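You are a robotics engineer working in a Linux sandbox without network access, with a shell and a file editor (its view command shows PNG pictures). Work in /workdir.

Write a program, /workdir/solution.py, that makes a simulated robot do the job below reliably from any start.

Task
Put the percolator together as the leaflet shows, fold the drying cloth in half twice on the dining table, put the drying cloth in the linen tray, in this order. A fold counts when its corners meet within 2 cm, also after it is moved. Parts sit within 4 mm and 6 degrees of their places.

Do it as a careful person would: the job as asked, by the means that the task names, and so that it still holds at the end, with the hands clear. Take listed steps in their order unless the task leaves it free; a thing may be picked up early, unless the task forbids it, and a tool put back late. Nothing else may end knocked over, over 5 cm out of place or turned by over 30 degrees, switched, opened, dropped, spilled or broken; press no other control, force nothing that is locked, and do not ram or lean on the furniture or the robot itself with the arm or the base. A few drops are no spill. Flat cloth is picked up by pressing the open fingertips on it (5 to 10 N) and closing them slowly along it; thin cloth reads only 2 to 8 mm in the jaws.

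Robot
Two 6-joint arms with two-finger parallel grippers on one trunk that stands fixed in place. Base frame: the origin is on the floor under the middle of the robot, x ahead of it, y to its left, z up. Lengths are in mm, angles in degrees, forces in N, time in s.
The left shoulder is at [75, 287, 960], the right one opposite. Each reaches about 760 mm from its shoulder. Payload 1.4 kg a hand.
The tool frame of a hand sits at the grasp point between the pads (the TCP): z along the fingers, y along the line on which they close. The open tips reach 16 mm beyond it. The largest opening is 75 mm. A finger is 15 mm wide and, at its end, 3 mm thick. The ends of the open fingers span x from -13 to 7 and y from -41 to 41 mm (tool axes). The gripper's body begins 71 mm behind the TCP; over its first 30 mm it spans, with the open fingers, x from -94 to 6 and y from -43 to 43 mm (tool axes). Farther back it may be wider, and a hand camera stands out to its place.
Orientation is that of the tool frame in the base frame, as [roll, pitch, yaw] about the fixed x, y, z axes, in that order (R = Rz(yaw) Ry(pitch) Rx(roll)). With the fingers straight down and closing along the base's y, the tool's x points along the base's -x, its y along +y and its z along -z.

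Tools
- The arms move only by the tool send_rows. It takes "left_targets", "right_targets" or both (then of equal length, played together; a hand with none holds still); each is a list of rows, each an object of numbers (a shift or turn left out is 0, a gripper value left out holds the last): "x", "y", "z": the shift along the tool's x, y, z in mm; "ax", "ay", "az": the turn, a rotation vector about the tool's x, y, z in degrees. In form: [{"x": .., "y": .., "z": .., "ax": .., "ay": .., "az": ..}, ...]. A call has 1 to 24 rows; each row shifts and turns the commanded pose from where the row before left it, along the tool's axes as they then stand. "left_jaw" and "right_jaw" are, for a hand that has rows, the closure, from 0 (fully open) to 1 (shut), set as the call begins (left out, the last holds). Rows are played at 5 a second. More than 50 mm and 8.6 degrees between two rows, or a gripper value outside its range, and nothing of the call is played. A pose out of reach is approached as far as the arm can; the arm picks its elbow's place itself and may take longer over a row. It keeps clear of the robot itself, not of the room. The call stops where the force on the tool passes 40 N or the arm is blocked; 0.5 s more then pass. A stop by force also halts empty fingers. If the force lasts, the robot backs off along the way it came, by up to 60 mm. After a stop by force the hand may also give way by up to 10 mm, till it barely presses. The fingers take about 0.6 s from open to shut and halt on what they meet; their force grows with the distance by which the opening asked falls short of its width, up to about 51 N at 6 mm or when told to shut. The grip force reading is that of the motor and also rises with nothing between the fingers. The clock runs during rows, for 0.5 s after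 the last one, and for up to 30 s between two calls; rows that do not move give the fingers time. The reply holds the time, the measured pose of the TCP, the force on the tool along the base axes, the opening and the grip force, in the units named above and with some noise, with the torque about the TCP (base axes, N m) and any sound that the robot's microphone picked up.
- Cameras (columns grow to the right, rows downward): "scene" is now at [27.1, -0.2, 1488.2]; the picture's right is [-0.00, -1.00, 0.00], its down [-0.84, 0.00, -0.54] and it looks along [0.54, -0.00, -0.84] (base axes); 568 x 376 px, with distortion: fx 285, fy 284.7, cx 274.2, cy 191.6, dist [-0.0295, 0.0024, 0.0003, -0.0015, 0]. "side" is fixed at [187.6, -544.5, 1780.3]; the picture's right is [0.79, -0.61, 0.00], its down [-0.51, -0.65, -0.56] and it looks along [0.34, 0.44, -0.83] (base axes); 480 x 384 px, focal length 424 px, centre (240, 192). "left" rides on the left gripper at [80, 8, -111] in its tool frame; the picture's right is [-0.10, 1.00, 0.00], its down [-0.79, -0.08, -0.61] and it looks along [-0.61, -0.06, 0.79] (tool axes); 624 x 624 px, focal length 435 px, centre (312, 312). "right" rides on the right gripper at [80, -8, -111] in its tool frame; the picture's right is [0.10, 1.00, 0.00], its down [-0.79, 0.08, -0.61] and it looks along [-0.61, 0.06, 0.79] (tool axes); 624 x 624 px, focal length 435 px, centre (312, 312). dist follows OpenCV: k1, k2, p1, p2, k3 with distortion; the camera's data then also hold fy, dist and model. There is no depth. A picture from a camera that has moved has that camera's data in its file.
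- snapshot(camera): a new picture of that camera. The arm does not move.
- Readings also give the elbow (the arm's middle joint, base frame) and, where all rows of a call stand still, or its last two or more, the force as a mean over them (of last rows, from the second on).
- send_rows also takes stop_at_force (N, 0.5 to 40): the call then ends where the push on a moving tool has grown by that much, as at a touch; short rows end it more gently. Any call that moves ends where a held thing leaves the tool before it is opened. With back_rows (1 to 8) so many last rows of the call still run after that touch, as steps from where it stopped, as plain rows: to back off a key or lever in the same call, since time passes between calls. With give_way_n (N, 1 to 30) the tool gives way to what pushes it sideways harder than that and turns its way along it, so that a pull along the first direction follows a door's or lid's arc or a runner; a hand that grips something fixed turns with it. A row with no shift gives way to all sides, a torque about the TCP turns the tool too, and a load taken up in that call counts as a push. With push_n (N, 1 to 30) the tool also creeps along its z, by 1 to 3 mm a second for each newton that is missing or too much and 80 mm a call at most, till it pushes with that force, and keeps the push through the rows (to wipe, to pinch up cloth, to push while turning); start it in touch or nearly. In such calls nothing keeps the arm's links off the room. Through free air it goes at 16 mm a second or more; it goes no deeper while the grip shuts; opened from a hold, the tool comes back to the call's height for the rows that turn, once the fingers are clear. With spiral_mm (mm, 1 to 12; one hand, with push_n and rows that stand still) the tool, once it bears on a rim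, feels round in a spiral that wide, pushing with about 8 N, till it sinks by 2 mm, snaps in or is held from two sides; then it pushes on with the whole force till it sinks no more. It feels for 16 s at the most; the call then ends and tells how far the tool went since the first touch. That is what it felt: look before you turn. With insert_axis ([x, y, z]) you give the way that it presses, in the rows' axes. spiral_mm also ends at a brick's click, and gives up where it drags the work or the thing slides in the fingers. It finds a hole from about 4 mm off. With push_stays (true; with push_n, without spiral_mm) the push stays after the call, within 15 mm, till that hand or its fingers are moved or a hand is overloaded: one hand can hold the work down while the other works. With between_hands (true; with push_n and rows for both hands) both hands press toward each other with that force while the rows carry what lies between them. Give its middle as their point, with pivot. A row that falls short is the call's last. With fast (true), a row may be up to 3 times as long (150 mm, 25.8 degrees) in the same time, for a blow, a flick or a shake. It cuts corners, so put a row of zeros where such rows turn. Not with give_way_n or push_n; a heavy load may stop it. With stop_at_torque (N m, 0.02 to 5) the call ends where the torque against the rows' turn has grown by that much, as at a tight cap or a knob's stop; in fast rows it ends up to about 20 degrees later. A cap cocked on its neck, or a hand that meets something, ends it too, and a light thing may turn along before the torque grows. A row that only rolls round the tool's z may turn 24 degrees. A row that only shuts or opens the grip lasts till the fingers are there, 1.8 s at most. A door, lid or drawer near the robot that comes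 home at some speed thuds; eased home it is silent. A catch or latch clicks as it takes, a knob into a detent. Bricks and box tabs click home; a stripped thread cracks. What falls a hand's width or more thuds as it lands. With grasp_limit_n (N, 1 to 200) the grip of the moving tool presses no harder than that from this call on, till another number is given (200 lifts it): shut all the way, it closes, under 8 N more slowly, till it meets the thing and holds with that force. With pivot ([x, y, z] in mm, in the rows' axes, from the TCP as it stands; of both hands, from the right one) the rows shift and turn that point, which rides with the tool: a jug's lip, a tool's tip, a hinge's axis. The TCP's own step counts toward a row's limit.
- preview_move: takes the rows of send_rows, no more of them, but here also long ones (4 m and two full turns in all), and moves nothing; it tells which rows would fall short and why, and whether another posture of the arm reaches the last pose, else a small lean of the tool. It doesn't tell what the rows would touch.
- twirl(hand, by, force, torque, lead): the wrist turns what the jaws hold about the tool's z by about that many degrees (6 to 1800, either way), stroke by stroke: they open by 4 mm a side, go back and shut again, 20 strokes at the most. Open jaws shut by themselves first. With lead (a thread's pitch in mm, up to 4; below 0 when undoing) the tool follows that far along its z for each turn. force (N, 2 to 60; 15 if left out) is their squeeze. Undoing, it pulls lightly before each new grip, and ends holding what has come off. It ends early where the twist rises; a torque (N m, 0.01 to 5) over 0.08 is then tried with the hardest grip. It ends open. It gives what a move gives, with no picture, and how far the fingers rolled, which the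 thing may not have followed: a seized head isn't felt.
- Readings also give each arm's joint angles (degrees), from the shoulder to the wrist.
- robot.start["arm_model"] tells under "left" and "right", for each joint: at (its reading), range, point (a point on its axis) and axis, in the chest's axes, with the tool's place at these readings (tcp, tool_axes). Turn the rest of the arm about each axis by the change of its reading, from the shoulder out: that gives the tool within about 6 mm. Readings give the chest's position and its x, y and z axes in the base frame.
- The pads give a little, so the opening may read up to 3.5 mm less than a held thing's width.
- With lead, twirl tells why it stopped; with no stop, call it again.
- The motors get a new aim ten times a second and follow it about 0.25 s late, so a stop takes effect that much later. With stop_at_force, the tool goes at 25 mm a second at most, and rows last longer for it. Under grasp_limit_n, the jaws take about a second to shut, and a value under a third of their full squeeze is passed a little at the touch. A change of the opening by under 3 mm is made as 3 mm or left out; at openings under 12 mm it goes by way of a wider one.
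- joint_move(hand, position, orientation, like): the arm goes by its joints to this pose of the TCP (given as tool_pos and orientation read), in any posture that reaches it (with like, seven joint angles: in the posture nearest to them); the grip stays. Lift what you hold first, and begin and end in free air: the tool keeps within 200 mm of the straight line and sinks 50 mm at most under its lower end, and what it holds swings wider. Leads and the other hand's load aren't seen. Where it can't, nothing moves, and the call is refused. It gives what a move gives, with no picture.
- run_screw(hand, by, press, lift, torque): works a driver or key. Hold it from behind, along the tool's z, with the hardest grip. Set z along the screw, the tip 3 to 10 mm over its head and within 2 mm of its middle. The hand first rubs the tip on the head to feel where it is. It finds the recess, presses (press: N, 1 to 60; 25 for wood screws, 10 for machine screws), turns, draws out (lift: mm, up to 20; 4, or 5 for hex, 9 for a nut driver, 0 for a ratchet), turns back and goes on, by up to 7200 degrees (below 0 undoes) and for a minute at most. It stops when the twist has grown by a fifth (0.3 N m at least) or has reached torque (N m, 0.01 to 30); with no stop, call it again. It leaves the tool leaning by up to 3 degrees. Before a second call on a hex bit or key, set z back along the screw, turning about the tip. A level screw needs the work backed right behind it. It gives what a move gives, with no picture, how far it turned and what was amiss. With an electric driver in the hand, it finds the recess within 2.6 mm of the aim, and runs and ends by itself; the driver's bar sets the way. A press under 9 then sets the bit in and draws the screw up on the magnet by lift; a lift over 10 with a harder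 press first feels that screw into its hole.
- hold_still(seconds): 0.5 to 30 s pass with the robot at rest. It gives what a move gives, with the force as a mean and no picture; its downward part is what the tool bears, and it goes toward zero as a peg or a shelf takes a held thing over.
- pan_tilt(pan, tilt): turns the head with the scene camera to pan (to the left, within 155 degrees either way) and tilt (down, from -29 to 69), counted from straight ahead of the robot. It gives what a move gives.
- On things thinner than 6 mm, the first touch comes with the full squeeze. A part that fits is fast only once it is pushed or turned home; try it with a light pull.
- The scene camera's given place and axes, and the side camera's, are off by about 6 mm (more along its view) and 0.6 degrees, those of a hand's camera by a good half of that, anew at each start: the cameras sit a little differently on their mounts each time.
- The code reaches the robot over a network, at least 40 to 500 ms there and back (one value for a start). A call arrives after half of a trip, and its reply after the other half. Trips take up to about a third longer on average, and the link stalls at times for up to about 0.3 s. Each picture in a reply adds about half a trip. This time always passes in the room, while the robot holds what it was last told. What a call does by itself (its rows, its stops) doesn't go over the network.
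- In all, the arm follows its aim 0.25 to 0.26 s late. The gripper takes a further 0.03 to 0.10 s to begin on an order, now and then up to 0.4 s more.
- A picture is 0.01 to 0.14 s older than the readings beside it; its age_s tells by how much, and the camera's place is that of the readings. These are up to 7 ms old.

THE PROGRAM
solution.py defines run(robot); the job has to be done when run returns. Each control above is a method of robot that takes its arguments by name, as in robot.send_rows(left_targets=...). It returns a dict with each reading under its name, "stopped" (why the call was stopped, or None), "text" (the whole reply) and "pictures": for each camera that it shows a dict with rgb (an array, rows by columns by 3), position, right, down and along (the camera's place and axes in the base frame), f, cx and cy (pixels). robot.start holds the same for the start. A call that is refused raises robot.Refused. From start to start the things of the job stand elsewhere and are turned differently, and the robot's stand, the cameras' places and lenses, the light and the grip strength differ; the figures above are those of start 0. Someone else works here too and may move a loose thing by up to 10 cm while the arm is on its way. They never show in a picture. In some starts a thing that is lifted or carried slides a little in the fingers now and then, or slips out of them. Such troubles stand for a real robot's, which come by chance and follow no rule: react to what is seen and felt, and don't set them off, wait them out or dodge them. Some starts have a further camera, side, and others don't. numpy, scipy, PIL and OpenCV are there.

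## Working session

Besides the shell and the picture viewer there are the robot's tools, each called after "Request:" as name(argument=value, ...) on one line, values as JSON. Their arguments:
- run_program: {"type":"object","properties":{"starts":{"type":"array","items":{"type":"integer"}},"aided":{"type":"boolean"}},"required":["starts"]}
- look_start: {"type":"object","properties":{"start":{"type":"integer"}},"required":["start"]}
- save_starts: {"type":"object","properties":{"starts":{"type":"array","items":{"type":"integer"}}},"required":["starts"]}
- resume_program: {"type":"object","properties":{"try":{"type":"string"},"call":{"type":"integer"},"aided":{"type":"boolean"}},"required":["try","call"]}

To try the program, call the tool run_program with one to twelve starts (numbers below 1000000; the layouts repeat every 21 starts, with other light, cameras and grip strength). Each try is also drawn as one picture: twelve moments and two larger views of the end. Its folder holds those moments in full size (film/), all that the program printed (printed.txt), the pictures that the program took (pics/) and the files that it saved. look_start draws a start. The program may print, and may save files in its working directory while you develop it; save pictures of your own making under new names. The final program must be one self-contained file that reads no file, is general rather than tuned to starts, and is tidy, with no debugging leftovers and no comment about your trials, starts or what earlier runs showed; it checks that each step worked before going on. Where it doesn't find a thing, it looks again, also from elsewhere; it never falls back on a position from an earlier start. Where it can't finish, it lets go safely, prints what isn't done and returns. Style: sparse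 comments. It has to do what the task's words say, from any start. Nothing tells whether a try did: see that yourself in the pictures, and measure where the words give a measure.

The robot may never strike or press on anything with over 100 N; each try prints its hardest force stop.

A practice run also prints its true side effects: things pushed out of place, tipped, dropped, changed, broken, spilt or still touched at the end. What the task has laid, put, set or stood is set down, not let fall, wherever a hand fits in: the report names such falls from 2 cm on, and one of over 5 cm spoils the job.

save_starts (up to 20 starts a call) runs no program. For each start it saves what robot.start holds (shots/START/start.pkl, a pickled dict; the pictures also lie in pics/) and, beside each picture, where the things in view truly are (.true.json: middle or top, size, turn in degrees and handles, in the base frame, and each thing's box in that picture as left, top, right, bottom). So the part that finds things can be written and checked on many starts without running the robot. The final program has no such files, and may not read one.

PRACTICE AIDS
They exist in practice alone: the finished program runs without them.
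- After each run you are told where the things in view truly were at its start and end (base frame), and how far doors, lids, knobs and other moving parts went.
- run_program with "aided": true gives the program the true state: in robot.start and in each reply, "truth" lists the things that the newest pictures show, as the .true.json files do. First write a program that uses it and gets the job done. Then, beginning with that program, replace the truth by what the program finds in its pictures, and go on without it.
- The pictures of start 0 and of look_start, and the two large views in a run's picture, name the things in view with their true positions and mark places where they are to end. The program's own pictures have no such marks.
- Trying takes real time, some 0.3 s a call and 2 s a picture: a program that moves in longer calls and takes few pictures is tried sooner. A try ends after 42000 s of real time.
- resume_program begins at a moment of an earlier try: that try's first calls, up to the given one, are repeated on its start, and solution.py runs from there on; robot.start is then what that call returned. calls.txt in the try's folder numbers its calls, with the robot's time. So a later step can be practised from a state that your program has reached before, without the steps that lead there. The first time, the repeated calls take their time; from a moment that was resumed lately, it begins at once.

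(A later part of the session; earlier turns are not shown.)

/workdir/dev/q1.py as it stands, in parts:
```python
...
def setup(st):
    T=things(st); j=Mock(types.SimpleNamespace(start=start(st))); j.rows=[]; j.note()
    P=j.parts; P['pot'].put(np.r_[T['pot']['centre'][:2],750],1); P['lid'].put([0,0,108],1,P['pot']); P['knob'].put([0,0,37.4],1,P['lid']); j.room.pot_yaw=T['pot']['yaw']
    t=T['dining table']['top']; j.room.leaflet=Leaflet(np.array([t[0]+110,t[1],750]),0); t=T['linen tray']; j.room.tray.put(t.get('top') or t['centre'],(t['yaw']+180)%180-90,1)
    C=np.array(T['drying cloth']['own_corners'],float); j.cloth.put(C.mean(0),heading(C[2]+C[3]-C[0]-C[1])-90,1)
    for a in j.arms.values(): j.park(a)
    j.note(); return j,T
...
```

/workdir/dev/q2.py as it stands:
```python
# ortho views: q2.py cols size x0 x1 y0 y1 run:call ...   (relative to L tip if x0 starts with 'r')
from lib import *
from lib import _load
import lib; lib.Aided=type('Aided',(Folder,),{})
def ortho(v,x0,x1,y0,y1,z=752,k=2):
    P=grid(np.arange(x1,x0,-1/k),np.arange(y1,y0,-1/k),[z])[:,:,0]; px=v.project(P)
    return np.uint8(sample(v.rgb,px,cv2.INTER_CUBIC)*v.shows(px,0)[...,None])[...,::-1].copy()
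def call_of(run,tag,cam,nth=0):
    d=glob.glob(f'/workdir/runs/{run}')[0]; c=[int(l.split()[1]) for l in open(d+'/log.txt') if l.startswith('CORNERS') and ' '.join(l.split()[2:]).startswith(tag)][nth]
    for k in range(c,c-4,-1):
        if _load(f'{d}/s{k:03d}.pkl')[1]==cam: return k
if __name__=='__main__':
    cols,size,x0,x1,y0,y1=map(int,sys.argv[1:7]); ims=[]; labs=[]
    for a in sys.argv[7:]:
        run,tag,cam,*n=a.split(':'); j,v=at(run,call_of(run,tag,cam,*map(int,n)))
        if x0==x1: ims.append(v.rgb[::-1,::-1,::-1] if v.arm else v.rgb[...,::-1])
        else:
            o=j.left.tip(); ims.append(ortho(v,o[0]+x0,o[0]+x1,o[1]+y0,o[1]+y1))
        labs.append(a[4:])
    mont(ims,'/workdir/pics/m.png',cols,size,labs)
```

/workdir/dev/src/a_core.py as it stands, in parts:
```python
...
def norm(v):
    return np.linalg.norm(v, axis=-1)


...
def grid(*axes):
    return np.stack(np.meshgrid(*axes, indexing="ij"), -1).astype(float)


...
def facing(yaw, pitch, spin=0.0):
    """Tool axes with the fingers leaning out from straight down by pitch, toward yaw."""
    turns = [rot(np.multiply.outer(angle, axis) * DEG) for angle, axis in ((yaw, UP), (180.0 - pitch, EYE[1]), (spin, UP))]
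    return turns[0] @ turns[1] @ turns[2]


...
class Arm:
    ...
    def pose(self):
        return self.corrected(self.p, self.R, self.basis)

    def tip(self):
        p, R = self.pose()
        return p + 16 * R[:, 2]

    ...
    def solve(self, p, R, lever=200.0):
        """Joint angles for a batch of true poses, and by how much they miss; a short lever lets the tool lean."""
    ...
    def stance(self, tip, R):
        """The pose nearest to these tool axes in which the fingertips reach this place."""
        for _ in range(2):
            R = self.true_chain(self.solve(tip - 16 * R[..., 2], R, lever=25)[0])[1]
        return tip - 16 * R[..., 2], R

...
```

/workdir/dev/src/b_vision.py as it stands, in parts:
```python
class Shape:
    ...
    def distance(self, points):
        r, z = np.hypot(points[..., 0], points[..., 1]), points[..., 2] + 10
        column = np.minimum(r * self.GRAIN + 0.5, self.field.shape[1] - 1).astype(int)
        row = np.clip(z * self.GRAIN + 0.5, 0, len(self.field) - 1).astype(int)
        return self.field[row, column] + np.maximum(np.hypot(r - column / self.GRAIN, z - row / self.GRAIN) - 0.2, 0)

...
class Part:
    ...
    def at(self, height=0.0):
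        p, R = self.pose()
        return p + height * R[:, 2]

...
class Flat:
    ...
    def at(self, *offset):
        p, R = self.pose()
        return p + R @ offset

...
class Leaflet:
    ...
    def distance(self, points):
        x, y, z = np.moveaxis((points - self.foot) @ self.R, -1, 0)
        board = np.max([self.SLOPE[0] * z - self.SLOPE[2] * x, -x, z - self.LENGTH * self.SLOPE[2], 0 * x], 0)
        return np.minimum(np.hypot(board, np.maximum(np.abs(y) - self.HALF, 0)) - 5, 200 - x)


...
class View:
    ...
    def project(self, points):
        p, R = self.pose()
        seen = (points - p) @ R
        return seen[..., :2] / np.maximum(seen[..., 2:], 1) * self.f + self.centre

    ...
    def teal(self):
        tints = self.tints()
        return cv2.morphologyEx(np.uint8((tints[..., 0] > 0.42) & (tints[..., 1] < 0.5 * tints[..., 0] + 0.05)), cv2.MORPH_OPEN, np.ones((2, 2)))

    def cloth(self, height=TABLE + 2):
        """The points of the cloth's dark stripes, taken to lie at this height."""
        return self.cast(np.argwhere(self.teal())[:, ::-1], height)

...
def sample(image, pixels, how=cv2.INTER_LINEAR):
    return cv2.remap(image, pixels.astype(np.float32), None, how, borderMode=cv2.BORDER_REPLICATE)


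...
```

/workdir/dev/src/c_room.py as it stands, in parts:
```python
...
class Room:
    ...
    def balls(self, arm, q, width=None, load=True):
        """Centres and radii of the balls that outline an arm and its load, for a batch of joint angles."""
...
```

View /workdir/pics/m.png

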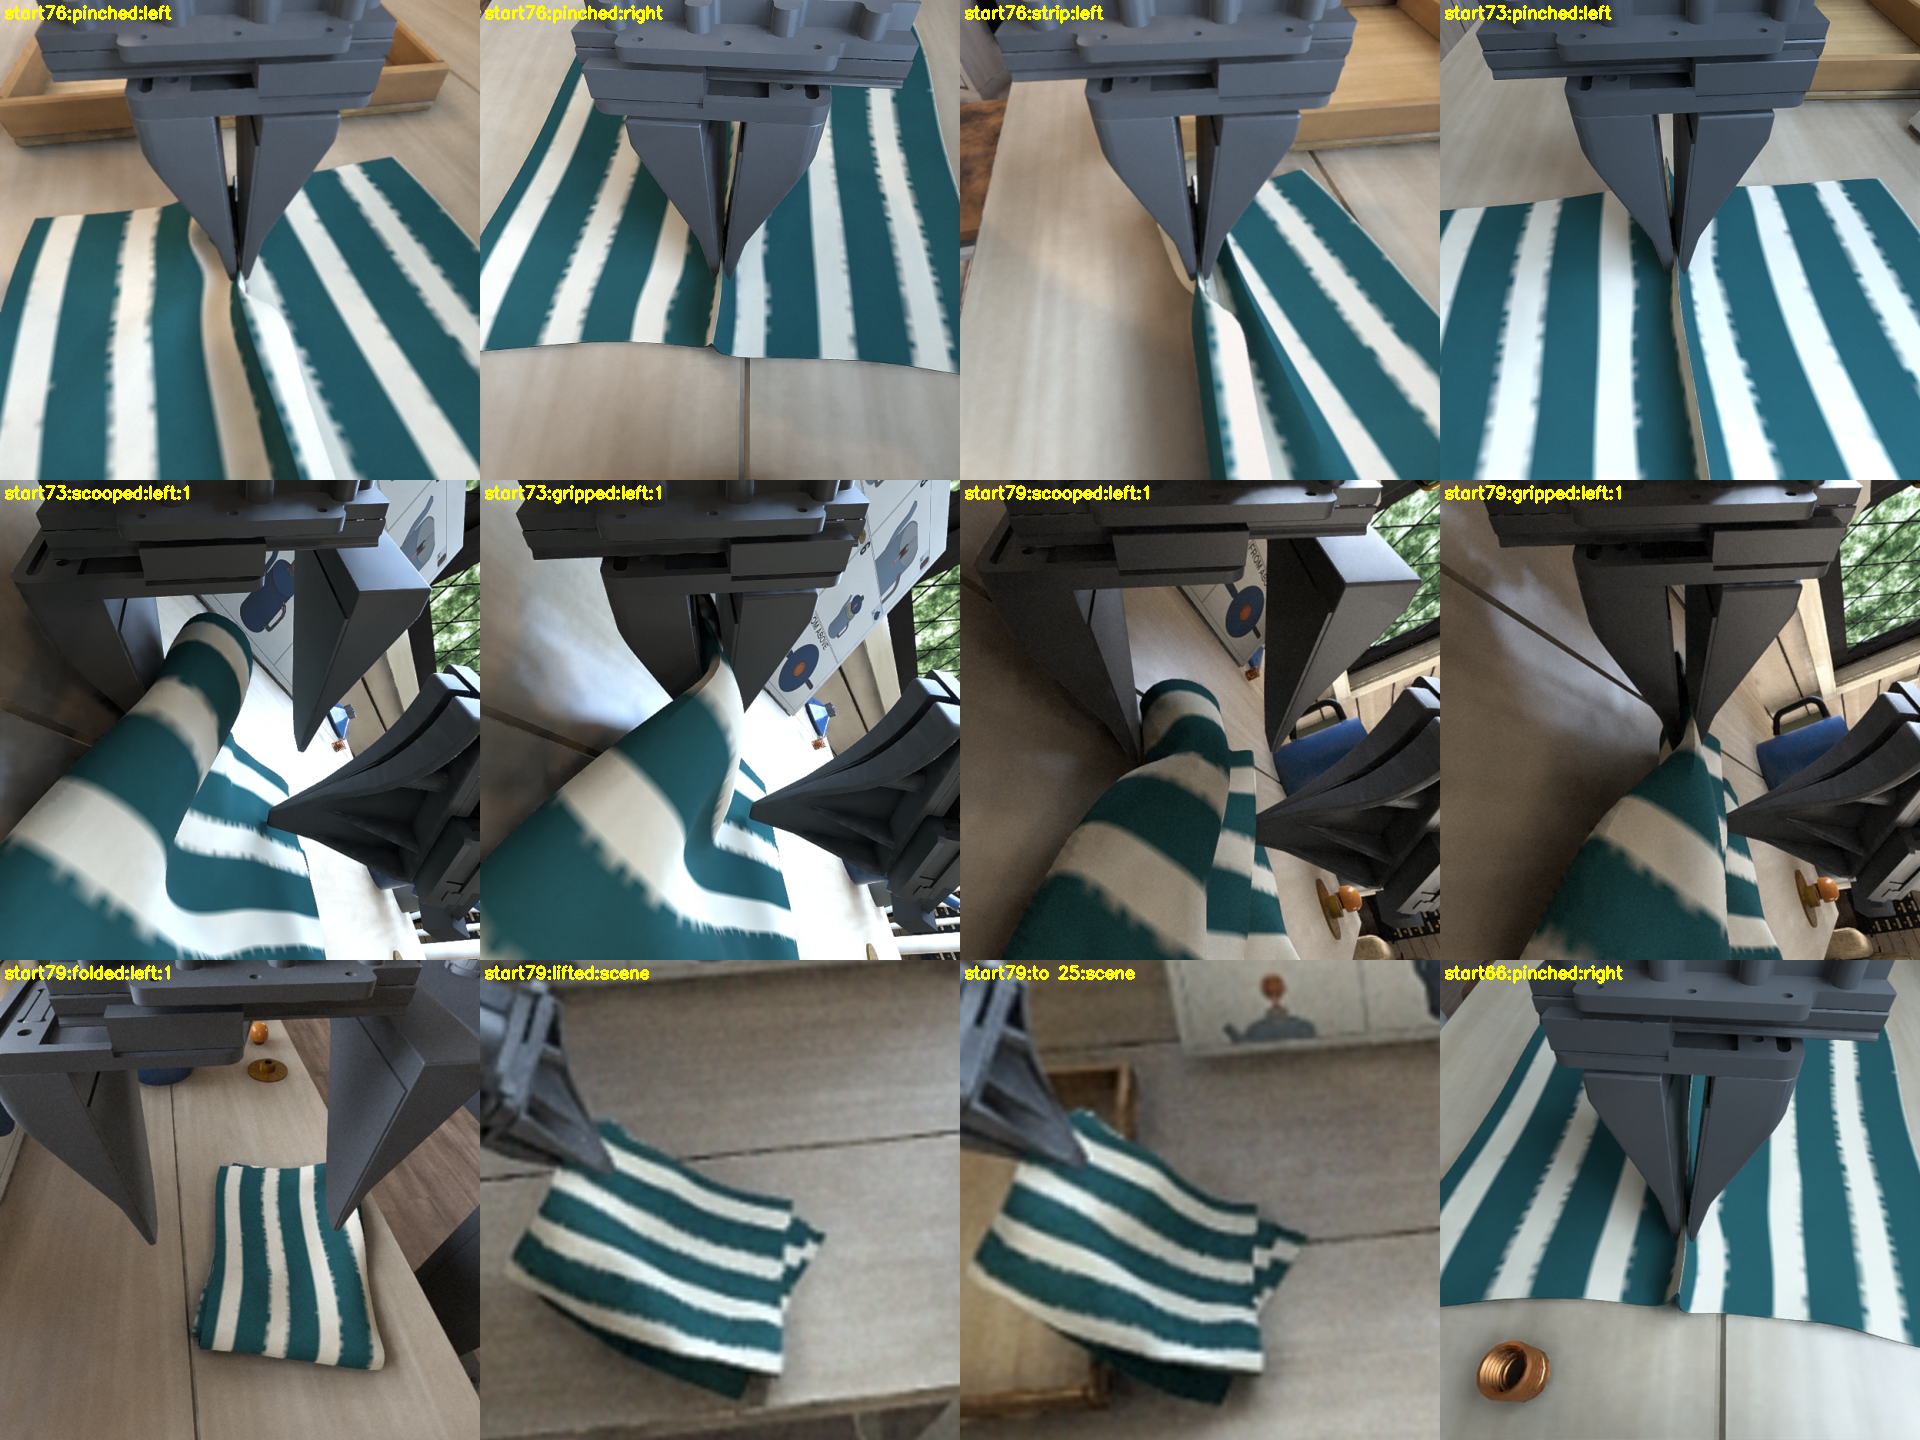

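```bash
cd /workdir/dev
cat > q9.py <<'EOF'
from q2 import *
for d in sorted(glob.glob('/workdir/runs/09[5-9]_*')):
    run=d.split('/')[-1]
    for n in (0,1):
        try: j,v=at(run,call_of(run,'scooped','left',n))
        except Exception as e: continue
        R=j.left.pose()[1]; off=grid([-35],np.arange(-26,26,.5),np.arange(-75,20,.5))[0]; px=v.project(j.left.tip()+off@R.T)
        t=cv2.morphologyEx(np.uint8(sample(np.float32(v.teal()),px)>.5),cv2.MORPH_OPEN,np.ones((5,5)))>0
        print(run,n,'overlap',-off[t][:,2].min() if t.any() else None)
for d in sorted(glob.glob('/workdir/runs/09[59]_*')):
    run=d.split('/')[-1]
    for n in (0,1):
        out=[]
        for cam in('left','right'):
            try: j,v=at(run,call_of(run,'pinched',cam,n))
            except Exception as e: continue
            a=j.arms[cam]; x,y,_=((v.cloth()-a.tip())@j.cloth.pose()[1]).T; k=(np.abs(x)<170)&(y>-50)&(y<(60 if cam=='left' else 140))
            out+=[cam[0],np.percentile(x[k],[.05,99.95]).round(),a.width]
        if out: print(run,n,*out)
EOF
python3 q9.py; cat > q10.py <<'EOF'
from q1 import *
for st in (2,13,12,16):
    j,T=setup(st); L,Rr=j.left,j.right; c=j.cloth.at(0,0,0); O=np.array([max(345,j.room.leaflet.foot[0]-300)+95,c[1]-55,750]); E=O+[-35,187,0]; out=[]
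    for w in(55,45):
      R=facing(-95,60,-90); L.q=L.solve(*L.stance(E+[0,-48,0]+w/2*R[:,1]*np.sign(R[2,1]),R))[0]; cl,rl=j.room.balls(L,L.q,w)
      for D,b,P in ((145,40,(60,35,0)),(100,40,(60,35,0)),(100,40,(70,45,-90)),(85,40,(70,45,-90)),(85,60,(70,45,-90)),(85,60,(70,55,-90))):
        q,m=Rr.solve(*Rr.stance(O+[-b,187-D,7],facing(*P))); cr,rr=j.room.balls(Rr,q,0); G=norm(cl[:,None]-cr)-rl[:,None]-rr
        out.append(f'{G.min():.0f}/{G[rl>9][:,rr>9].min():.0f}/{(j.room.distance(cr)-rr).min():.0f}/{(cr[rr>0,2]-rr[rr>0]-750).min():.0f}')
    print(st,*out)
EOF
python3 q10.py
```

```text
095_start11 0 overlap 38.5
095_start13 0 overlap 13.5
095_start16 0 overlap 7.5
095_start32 0 overlap 36.0
095_start34 0 overlap 36.0
095_start37 0 overlap 13.5
096_start16 0 overlap 44.0
097_start32 0 overlap 47.5
098_start32 0 overlap 38.5
099_start66 0 overlap 19.0
099_start69 0 overlap 29.0
099_start73 0 overlap 10.0
099_start73 1 overlap 47.0
099_start76 0 overlap 46.0
099_start79 0 overlap None
099_start79 1 overlap 8.0
099_start82 0 overlap 29.5
095_start11 0 l [-112.  116.] 2.1 r [-116.  125.] 2.1
095_start13 0 l [-93. 115.] 2.1 r [-110.  124.] 0.0
095_start13 1 l [-103.  104.] 2.3 r [-115.  120.] 2.1
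095_start16 0 l [-109.  113.] 2.1 r [-108.  129.] 0.0
095_start16 1 l [-110.  115.] 2.1 r [-117.  125.] 2.1
095_start32 0 l [-112.  115.] 2.0 r [-117.  129.] 2.0
095_start34 0 l [-110.  116.] 2.1 r [-115.  123.] 2.1
095_start37 0 l [-113.  114.] 2.0 r [-116.  124.] 2.0
099_start66 0 l [-109.  114.] 2.1 r [-119.  118.] 3.1
099_start69 0 l [-115.  112.] 2.0 r [-116.  123.] 2.0
099_start73 0 l [-112.  114.] 2.2 r [-116.  122.] 2.2
099_start76 0 l [-98. 104.] 2.5 r [-118.  113.] 2.2
099_start79 0 l [-111.  113.] 2.1 r [-116.  119.] 2.1
099_start82 0 l [-113.  114.] 2.0 r [-116.  121.] 2.0
2 55/100/131/51 11/60/150/51 40/117/94/37 28/103/94/37 34/110/78/37 38/125/50/20 62/103/131/51 18/64/150/51 38/119/94/37 27/105/94/37 33/112/78/37 35/127/50/20
13 55/100/103/51 12/60/140/51 39/116/82/35 28/103/85/36 35/110/71/36 38/125/44/20 62/104/103/51 18/64/140/51 37/118/82/35 27/105/85/36 33/113/71/36 35/128/44/20
12 55/100/115/51 12/60/149/51 40/117/97/37 28/103/97/37 34/109/82/37 38/125/55/20 62/103/115/51 18/64/149/51 38/119/97/37 27/105/97/37 33/112/82/37 35/127/55/20
16 55/100/107/51 12/60/141/51 39/117/114/36 28/103/121/36 34/110/106/37 38/125/78/20 62/103/107/51 18/64/141/51 38/119/114/36 27/105/121/36 33/112/106/37 35/127/78/20
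```

```bash
cd /workdir && cat dev/src/g_fold.py
```

```text
class Folder(Assembler):
    """Folds the cloth with both hands and lays it in the tray."""

    def reach(self, goals, step=22.0, **options):
        """Fingertips to their places, straight and in step; a hand leans where it must."""
        ends = {arm: arm.reading_for(*arm.stance(*goal)) for arm, goal in goals.items()}
        count = max(len(between(arm.aim, end, step)) for arm, end in ends.items())
        return self.play({arm: between(arm.aim, end, step, count=count) for arm, end in ends.items()}, **options)

    def press(self, arms, drop, force):
        """Lower the fingertips by drop and press them down, without tilting the hands."""
        paths = {}
        for arm in arms:
            (shift, turn), touch = arm.lead(-force * UP), (arm.aim[0] - drop * UP, arm.aim[1])
            paths[arm] = between(arm.aim, touch, 7) + between(touch, (touch[0] + shift, turn @ touch[1]), 20, count=3)
        self.play(paths, rest=2)

    def squeeze(self, arms, width, rest, **options):
        closures = {arm.side + "_jaw": float(1 - width / 75) for arm in arms}
        return self.play({arm: [] for arm in arms}, rest, **closures, **options)

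    def outlooks(self):
        """Pictures of the whole table, from more and more places."""
        for arm in self.arms.values():
            self.park(arm)
        yield self.view("scene")
        if "side" in self.robot.start["pictures"]:
            yield self.view("side")
        for pan, tilt in ((25, 55), (-10, 50), (5, 60)):
            self.take(self.robot.pan_tilt(pan=pan, tilt=tilt))
            self.belief.loosen(["scene"], [1, 1, 1] + [0.2 * DEG] * 3)
            yield self.view("scene")

    def find_cloth(self):
        tray_seen = cloth_seen = False
        for view in self.outlooks():
            tray_seen = tray_seen or self.find_furniture(view)
            points = view.cloth()
            points = points[(np.abs(points - [450, 50, TABLE]) < [320, 480, 10]).all(1)]
            if len(points) > 1500 and not cloth_seen:
                points = points[norm(points - np.median(points, 0)) < 290]
                middle, size, yaw = cv2.minAreaRect(np.float32(points[:, :2]))
                self.cloth.put(middle, (yaw + 90 * (size[0] > size[1]) + 90) % 180 - 90, 8)
                match = self.cloth.fit(view, self.covers(view))
                cloth_seen = (np.abs(np.sort(size) - 2 * Cloth.HALF) < 45).all()
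                LOG("cloth", len(points), middle, size, match, self.belief["cloth"])  #D
            if tray_seen and cloth_seen:
                return
        raise Trouble("the tray was not found" if cloth_seen else "the cloth was not found lying flat")

    def sight_cloth(self, arm):
        """Look at the cloth, which must still be where it was."""
        view = self.view(arm.side)
        match = self.cloth.fit(view, self.covers(view))
        strays = self.cloth.strays(view)
        LOG("  cloth", arm.side, match, strays, self.belief["cloth"][:2], self.belief["cloth"][2] / DEG)  #D
        SHOW(self, view, [self.cloth], {"cloth": match})  #D
        if match < 0.4 or strays > 0.02:
            raise Trouble("the cloth is not where it was")

    def pinch_stance(self, arm):
        """How far from the middle this hand pinches the cloth, and its tool axes there."""
        p, R = self.cloth.pose()
        spans, swings, leans = grid(np.arange(156, 105, -8), np.arange(-10, 11, 5), np.arange(-15, 16, 5)).reshape(-1, 3).T
        axes = facing(heading(R[:, 1]) + swings, leans)
        tips = p - arm.mirror * spans[:, None] * R[:, 1]
        q, miss = arm.solve(tips - 16 * axes[..., 2] + np.reshape([0, 20, 45], (3, 1, 1)) * UP, axes)
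        gap = self.room.clearance(arm, q, 62, table=50).min(0)
        cost = 200 * (miss.max(0) > 0.5) + 5 * np.maximum(12 - gap, 0) + 0.3 * (156 - spans) + 0.8 * np.abs(swings) + 0.5 * np.abs(leans)
        k = cost.argmin()
        LOG("pinch", arm.side, spans[k], swings[k], leans[k], gap[k], cost[k])  #D
        return spans[k], axes[k]

    def require_hold(self, *arms, least=1.2):
        if not all(least < arm.width < 2.7 * least for arm in arms):
            raise Trouble("the fingers do not hold the cloth")

    def pinch(self):
        """Both hands take up the cloth by its middle line."""
        hands, cloth, stances = (self.left, self.right), self.cloth, {}

        def goals(height):
            return {arm: (cloth.at(PAR("px", (0, 0))[arm.mirror > 0], -arm.mirror * span, height), R) for arm, (span, R) in stances.items()}

        self.squeeze(hands, PAR("w", 62), 2)
        self.travel(self.left, *self.left.stance(cloth.at(40, 0, 200), facing(-20, 10)))
        self.sight_cloth(self.left)
        for arm in hands:
            stances[arm] = self.pinch_stance(arm)
            self.travel(arm, *arm.stance(*goals(130)[arm]))
            self.sight_cloth(arm)
        self.reach(goals(18), 15, rest=2)
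        for arm in hands:
            self.sight_cloth(arm)
        for arm in hands:
            self.settle(arm, *arm.stance(*goals(18)[arm]))
        self.press(hands, 18, PAR("F", 11))
        LOG("pressed", *[(arm.tip() - goals(0)[arm][0], arm.force, "tilt", round(arm.pose()[1][2, 1] / DEG, 1)) for arm in hands])  #D
        for share in (2 / 3, 1 / 3):
            self.squeeze(hands, share * PAR("w", 62), 2)
            LOG(" closing", *[(arm.tip() - goals(0)[arm][0], arm.force, "tilt", round(arm.pose()[1][2, 1] / DEG, 1)) for arm in hands])  #D
        self.squeeze(hands, 0, 6, grasp_limit_n=40)
        LOG("pinched", *[(arm.tip() - goals(0)[arm][0], arm.width) for arm in hands])  #D
        PICS(self, "pinched", "left", "right", look=False)  #D
        self.require_hold(*hands)

    def fold_once(self):
        """Lift the cloth by its middle and lay it down toward the robot. The left hand keeps its hold."""
        hands = self.left, self.right
        middle, axes = self.cloth.pose()
        holds = {arm: ((arm.tip() - middle) @ axes[:, 1] - PAR("pull", 3) * arm.mirror, axes.T @ arm.pose()[1]) for arm in hands}
        crease = np.array([max(345, self.room.leaflet.foot[0] - 300), np.clip(self.parts["pot"].at()[1] + 309, middle[1] - 10, middle[1] + 45), TABLE])
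        for place, R in ((middle + 35 * UP, axes), (middle + 140 * UP, axes), (crease + [170, 0, 140], EYE),
                         (crease + [100, 0, 105], EYE), (crease + 9 * UP, EYE), (crease + 6 * UP, EYE)):
            self.reach({arm: (place + span * R[:, 1], R @ tool) for arm, (span, tool) in holds.items()}, 25)
            self.require_hold(*hands)
        self.jaws(self.right, 19, rest=5)
        self.nudge(self.right, -50 * self.right.pose()[1][:, 2])
        self.travel(self.right, np.array([250, self.right.tip()[1] - 250, 1000.0]), facing(0, 10))
        PICS(self, "strip", "left", look=False)  #D

    def turn(self):
        """The left hand lifts its end of the strip and turns it over like a page."""
        hold = self.left.tip() * [1, 1, 0] + TABLE * UP
        for shift, yaw, pitch in (([10, 0, 100], 80, 0), ([40, 0, 175], 20, 0), ([70, -20, 180], -50, 0),
                                  ([85, -40, 175], -100, 0), ([85, -40, 183], -100, 20)):
            self.reach({self.left: (hold + shift, facing(yaw, pitch))}, 25)
            self.require_hold(self.left)

    def find_flap(self, view, half, guess, height, yaw=0.0):
        """The free corner of the layer on top, and axes: outward across the stripes, and along them to the crease."""
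        corner, yaw, score = self.sweep(view, np.float32(view.teal()), self.cloth.flap_marks(half, height),
                                        guess[0] + np.array([-60, 60]), guess[1] + np.array([-60, 60]), yaw + np.arange(-20, 21, 10), 0.1)
        LOG("flap", corner, yaw, score)  #D
        if score < 0.55:
            raise Trouble("the cloth does not lie as it should")
        corner, axes, match = self.cloth.fit_flap(view, self.covers(view), half, corner, yaw, height)
        SHOW(self, view, [self.cloth], {"cloth": match})  #D
        return corner, axes

    def held_corner(self):
        """Where the corner stands out of the right hand's jaws, in their plane, from the fingertips."""
        view, (_, R), tip = self.view("left"), self.right.pose(), self.right.tip()
        offsets = grid(np.arange(-20, 70, 0.5), [0], np.arange(-60, 30, 0.5))[:, 0]
        pixels = view.project(tip + offsets @ R.T)
        teal = np.uint8((sample(np.float32(view.teal()), pixels) > 0.5) & view.shows(pixels, 0))
        points = offsets[cv2.morphologyEx(teal, cv2.MORPH_OPEN, np.ones((3, 3))) > 0]
        return points[(points @ [0.7, 0, -0.7]).argmax()] if len(points) > 200 else np.zeros(3)

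    def lay(self, corner, axes, held, steps):
        """Both hands carry their end of the strip over the other end; gives the right hand's last goal."""
        yaw = heading(axes[:, 1])
        for l_place, pitch, roll, r_place, tip, turn in steps:
            R = rot(axes @ [-tip, turn, 0] * DEG) @ facing(yaw - 22, 90, -90)
            goal = corner + axes @ r_place - R @ held * [1, 1, 0], R
            self.reach({self.left: (corner + axes @ l_place, rot(-roll * DEG * axes[:, 1]) @ facing(yaw - 180, pitch)), self.right: goal}, 20)
        return goal

    def take_corners(self, corner, axes):
        """The right hand clamps the two corners that hang from the left, and shows them to the left hand's camera."""
        left, right, R = self.left, self.right, facing(80, 63)
        hang, place = (left.tip(), left.pose()[1]), left.tip() + [0, PAR("cy", -54), -84]
        steps = [([-70, 188, 178], 25, 10, [-15, 155, 100], 15, 55), ([-85, 180, 165], 30, 10, [-22, 150, 105], 35, 0)]
        self.jaws(right, 75)
        self.travel(right, *right.stance(place - 90 * level(80) + 10 * UP, R))
        for _ in range(3):
            self.reach({right: (place, R)}, 10)
            self.settle(right, *right.stance(place, R))
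            self.jaws(right, 30, rest=2)
            self.jaws(right, 0, rest=6, grasp_limit_n=40)
            change = np.array([-10, 0, 15])
            if right.width > 1.2:
                self.lay(corner, axes, np.zeros(3), steps)
                held = self.held_corner()
                CORNERS(self, "held", False); LOG("held", held, right.width, *[(c + self.off - right.tip()) @ right.pose()[1] for c in _T.get("cloth", {}).get("own_corners", [])[2:]])  #D
                if 12 < held[0] < 46 and -48 < held[2] < -5:
                    return held
                change = held - [27, 0, -22] if held[0] > 12 else np.array([-22, 0, 0])
                self.lay(corner, axes, np.zeros(3), steps[:1])
                self.reach({left: hang, right: (place, R)}, 20)
            self.jaws(right, 75)
            place = place + R @ change
            self.reach({right: (place - 70 * level(80), R)}, 15)
        raise Trouble("the hanging corners could not be taken")

    def fold_again(self):
        left, right = self.left, self.right
        self.turn()
        corner, axes = self.find_flap(self.view("scene"), 1, left.tip() + [5, -200, 0], 3)
        CORNERS(self, "turned", False); LOG("lying", corner, heading(axes[:, 1]), "hang", np.mean(_T["cloth"]["own_corners"][2:], 0) + self.off - left.tip() if "cloth" in _T else "")  #D
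        KEEP(self, "turned")  #D
        held, yaw = self.take_corners(corner, axes), heading(axes[:, 1])
        goal = self.lay(corner + axes @ [PAR("ax", -3), PAR("ay", -2), 0], axes, held,
                        [([-107, 165, 135], 28, 35, [0, 122, 112], 35, 10), ([-112, 110, 100], 28, 45, [0, 66, 88], 35, 20),
                         ([-112, 65, 50], 28, 45, [0, 20, 42], 35, 22), ([-112, 45, 22], 28, 45, [0, 0, PAR("rz", 18)], 35, 22)])
        self.require_hold(left, right)
        self.jaws(left, 20, rest=5)
        self.nudge(left, axes @ [-15, 0, 30], step=15)
        self.reach({left: (corner + axes @ [-70, 150, 150], facing(yaw - 180, 0))}, left_jaw=0.0)
        self.settle(right, *right.stance(*goal), within=1.5, tries=2)
        PICS(self, "left off", "left", look=False)  #D
        self.jaws(right, 12, rest=5)
        self.nudge(right, 3 * UP - 36 * level(yaw - 23), step=8)
        self.reach({right: (right.tip() + 20 * UP, right.pose()[1])})
        self.reach({right: (corner + axes @ [-40, -10, 90], facing(60, 50, -45))})
        self.flap = corner, axes

    def measure_pack(self):
        """Check the folded cloth with the left hand's camera; gives the length from its corners to the second crease."""
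        view, (corner, axes) = self.view("left"), self.flap
        self.flap = corner, axes = self.find_flap(view, -1, corner, 7, heading(axes[:, 0]))
        across, along, _ = ((view.cloth(TABLE + 6) - corner) @ axes).T
        band = along[(np.abs(across + 35) < 30) & (np.abs(along - 100) < 160)]
        first, length = np.percentile(band, [0.2, 99.8])
        CORNERS(self, "folded", False); LOG("length", first, length, np.percentile(across[np.abs(along - 20) < 40], [0.2, 99.8]), heading(axes[:, 1]))  #D
        if first < -30 or not 165 < length < 212:
            raise Trouble("the corners of the cloth do not meet")
        return length

    def scoop(self, depth):
        """The right hand pins the corners while the left slides a finger under the second crease and shuts on it."""
        left, right, length = self.left, self.right, self.measure_pack()
        corner, axes = self.flap
        edge, yaw = corner + axes @ [-PAR("b", 35), length, 0], heading(axes[:, 1]) - 180

        def lower_tip(depth, height, pitch=60, width=55):
            R = facing(yaw, pitch, -90)
            return edge + axes @ [0, -depth, height] + width / 2 * R[:, 1] * np.sign(R[2, 1]), R

        for pitch in (60, 55, 50, 45):
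            if self.room.clearance(left, left.solve(*left.stance(*lower_tip(-12, 0, pitch)))[0], 55, table=20) > 4:
                break
        LOG("scoop pitch", pitch)  #D
        self.jaws(left, 55, rest=1)
        self.travel(left, *left.stance(*lower_tip(-12, 50, pitch)))
        pin = corner + axes @ [-PAR("pb", 40), PAR("pa", 40), 24], facing(60, 35)
        self.jaws(right, 0, rest=1)
        self.travel(right, *right.stance(pin[0] + 20 * UP, pin[1]))
        self.reach({right: pin, left: lower_tip(-12, 8, pitch)}, 10)
        self.settle(right, *right.stance(*pin), within=2, tries=2)
        self.press([right], 16, PAR("pin", 6))
        self.reach({left: lower_tip(-12, -5, pitch)}, 4)
        self.reach({left: lower_tip(depth + PAR("back", 0), -5)}, 5)
        if PAR("back", 0): self.reach({left: lower_tip(depth, -5)}, 5)
        PICS(self, "scooped", "left", look=False); LOG("  at", (left.tip() - lower_tip(depth, 0)[0]) @ axes, left.force, (right.tip() - corner) @ axes, right.force)  #D
        for width in (32, 24, 16, 8, 3):
            self.reach({left: lower_tip(depth, PAR("rise", 0.55) * (55 - width) - 5, 60, width)}, 30,
                       left_jaw=1 - width / 75 if width > 3 else 1.0, grasp_limit_n=40)
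        self.jaws(left, 0, rest=4)
        PICS(self, "gripped", "left", look=False)  #D
        self.nudge(right, axes @ [0, -20, 60], step=15)
        self.require_hold(left, least=3.5)
        self.park(right)
        self.reach({left: (left.tip() * [1, 1, 0] + (TABLE + 70) * UP, facing(yaw, 55, -90))})
        PICS(self, "lifted", "scene", look=False)  #D
        self.require_hold(left, least=3.2)

    def in_tray(self, ahead, aside, height, yaw, pitch, spin=-90):
        """A goal for the fingertips that counts from the middle of the tray, ahead along its length."""
        middle, axes = self.room.tray.pose()
        turn = (heading(axes[:, 0]) + 90) % 180 - 90
        return middle + rot(UP * turn * DEG) @ [ahead, aside, height], facing(turn + yaw, pitch, spin)

    def carry(self):
        """Draw the cloth over the rim and round into the tray, its corners trailing."""
        arm = self.left
        self.reach({arm: (self.in_tray(PAR("u2", -15), -110, 100, 0, 0)[0], facing(heading(arm.pose()[1][:, 2]), 50, -90))})
        for goal in PAR("path", ((25, -50, 85, -75, 45), (20, 0, 55, -60, 45), (-10, 38, 45, -35, 45), (-47, 55, 25, -4, 45))):
            PICS(self, ("to", *goal[:2]), "scene", look=False)  #D
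            self.require_hold(arm, least=3.2)
            self.reach({arm: self.in_tray(*goal)})
        self.jaws(arm, 16, rest=5)
        self.nudge(arm, 10 * UP - 45 * arm.pose()[1][:, 2], step=15)
        self.nudge(arm, 60 * UP, step=15)
        self.reach({arm: self.in_tray(-50, 0, 160, 0, 0, 0)}, left_jaw=0.0)
        C = PICS(self, "RESULT", "left", look=False); LOG("in tray", (C.mean(0) + self.off - self.room.tray.pose()[0]) @ self.in_tray(0, 0, 0, 0, 180, 0)[1] if C is not None else "", _T.get("cloth", {}).get("top_z"))  #D

    def release_cloth(self):
        """Bring down what the fingers hold of the cloth, open them and draw them away."""
        hands = list(self.arms.values())
        holding = [arm for arm in hands if 1.2 < arm.width < 10 and arm.tip()[2] > TABLE + 30]
        if holding:
            drop = min(arm.tip()[2] - TABLE - 18 - 30 * (self.room.distance(arm.tip() * [1, 1, 0] + (TABLE + 20) * UP) < 40) for arm in holding)
            self.play({arm: between(arm.aim, (arm.aim[0] - max(drop, 0) * UP, arm.aim[1]), 20) for arm in holding}, stop_at_force=15)
        for arm in hands:
            if arm.tip()[2] < TABLE + 60 or arm in holding:
                self.jaws(arm, 62 if arm.pose()[1][2, 2] < -0.9 else max(arm.width, 16), rest=5)
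                self.nudge(arm, 15 * UP - 50 * arm.pose()[1][:, 2], step=15)
                self.nudge(arm, 40 * UP)

    def fold(self):
        for last in (False, False, False, True):
            self.find_cloth()
            self.off = (self.cloth.at(0, 0, 0) - np.mean(_T["cloth"]["own_corners"], 0)) * [1, 1, 0] if "cloth" in _T else 0; C0 = np.mean(_T["cloth"]["own_corners"], 0) if "cloth" in _T else 0; KEEP(self, "flat")  #D
            try:
                self.pinch()
                self.off = (self.cloth.at(0, 0, 0) - C0) * [1, 1, 0]  #D
                self.fold_once()
                break
            except Trouble as trouble:
                LOG("TROUBLE", trouble)  #D
                if last:
                    raise trouble
                self.release_cloth()
        if PAR("stop", 0) == 1: raise Trouble("stop")  #D
        self.fold_again()
        KEEP(self, "folded")  #D

    def stow(self):
        for depth in (PAR("d", 42), 50, 56):
            try:
                self.scoop(depth)
                break
            except Trouble as trouble:
                LOG("TROUBLE", trouble)  #D
                if depth == 56:
                    raise trouble
                self.release_cloth()
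                corner, axes = self.flap
                self.jaws(self.left, 75)
                self.travel(self.left, *self.left.stance(corner + axes @ [-70, 150, 150], facing(heading(axes[:, 1]) - 180, 0)))
        self.carry()
```

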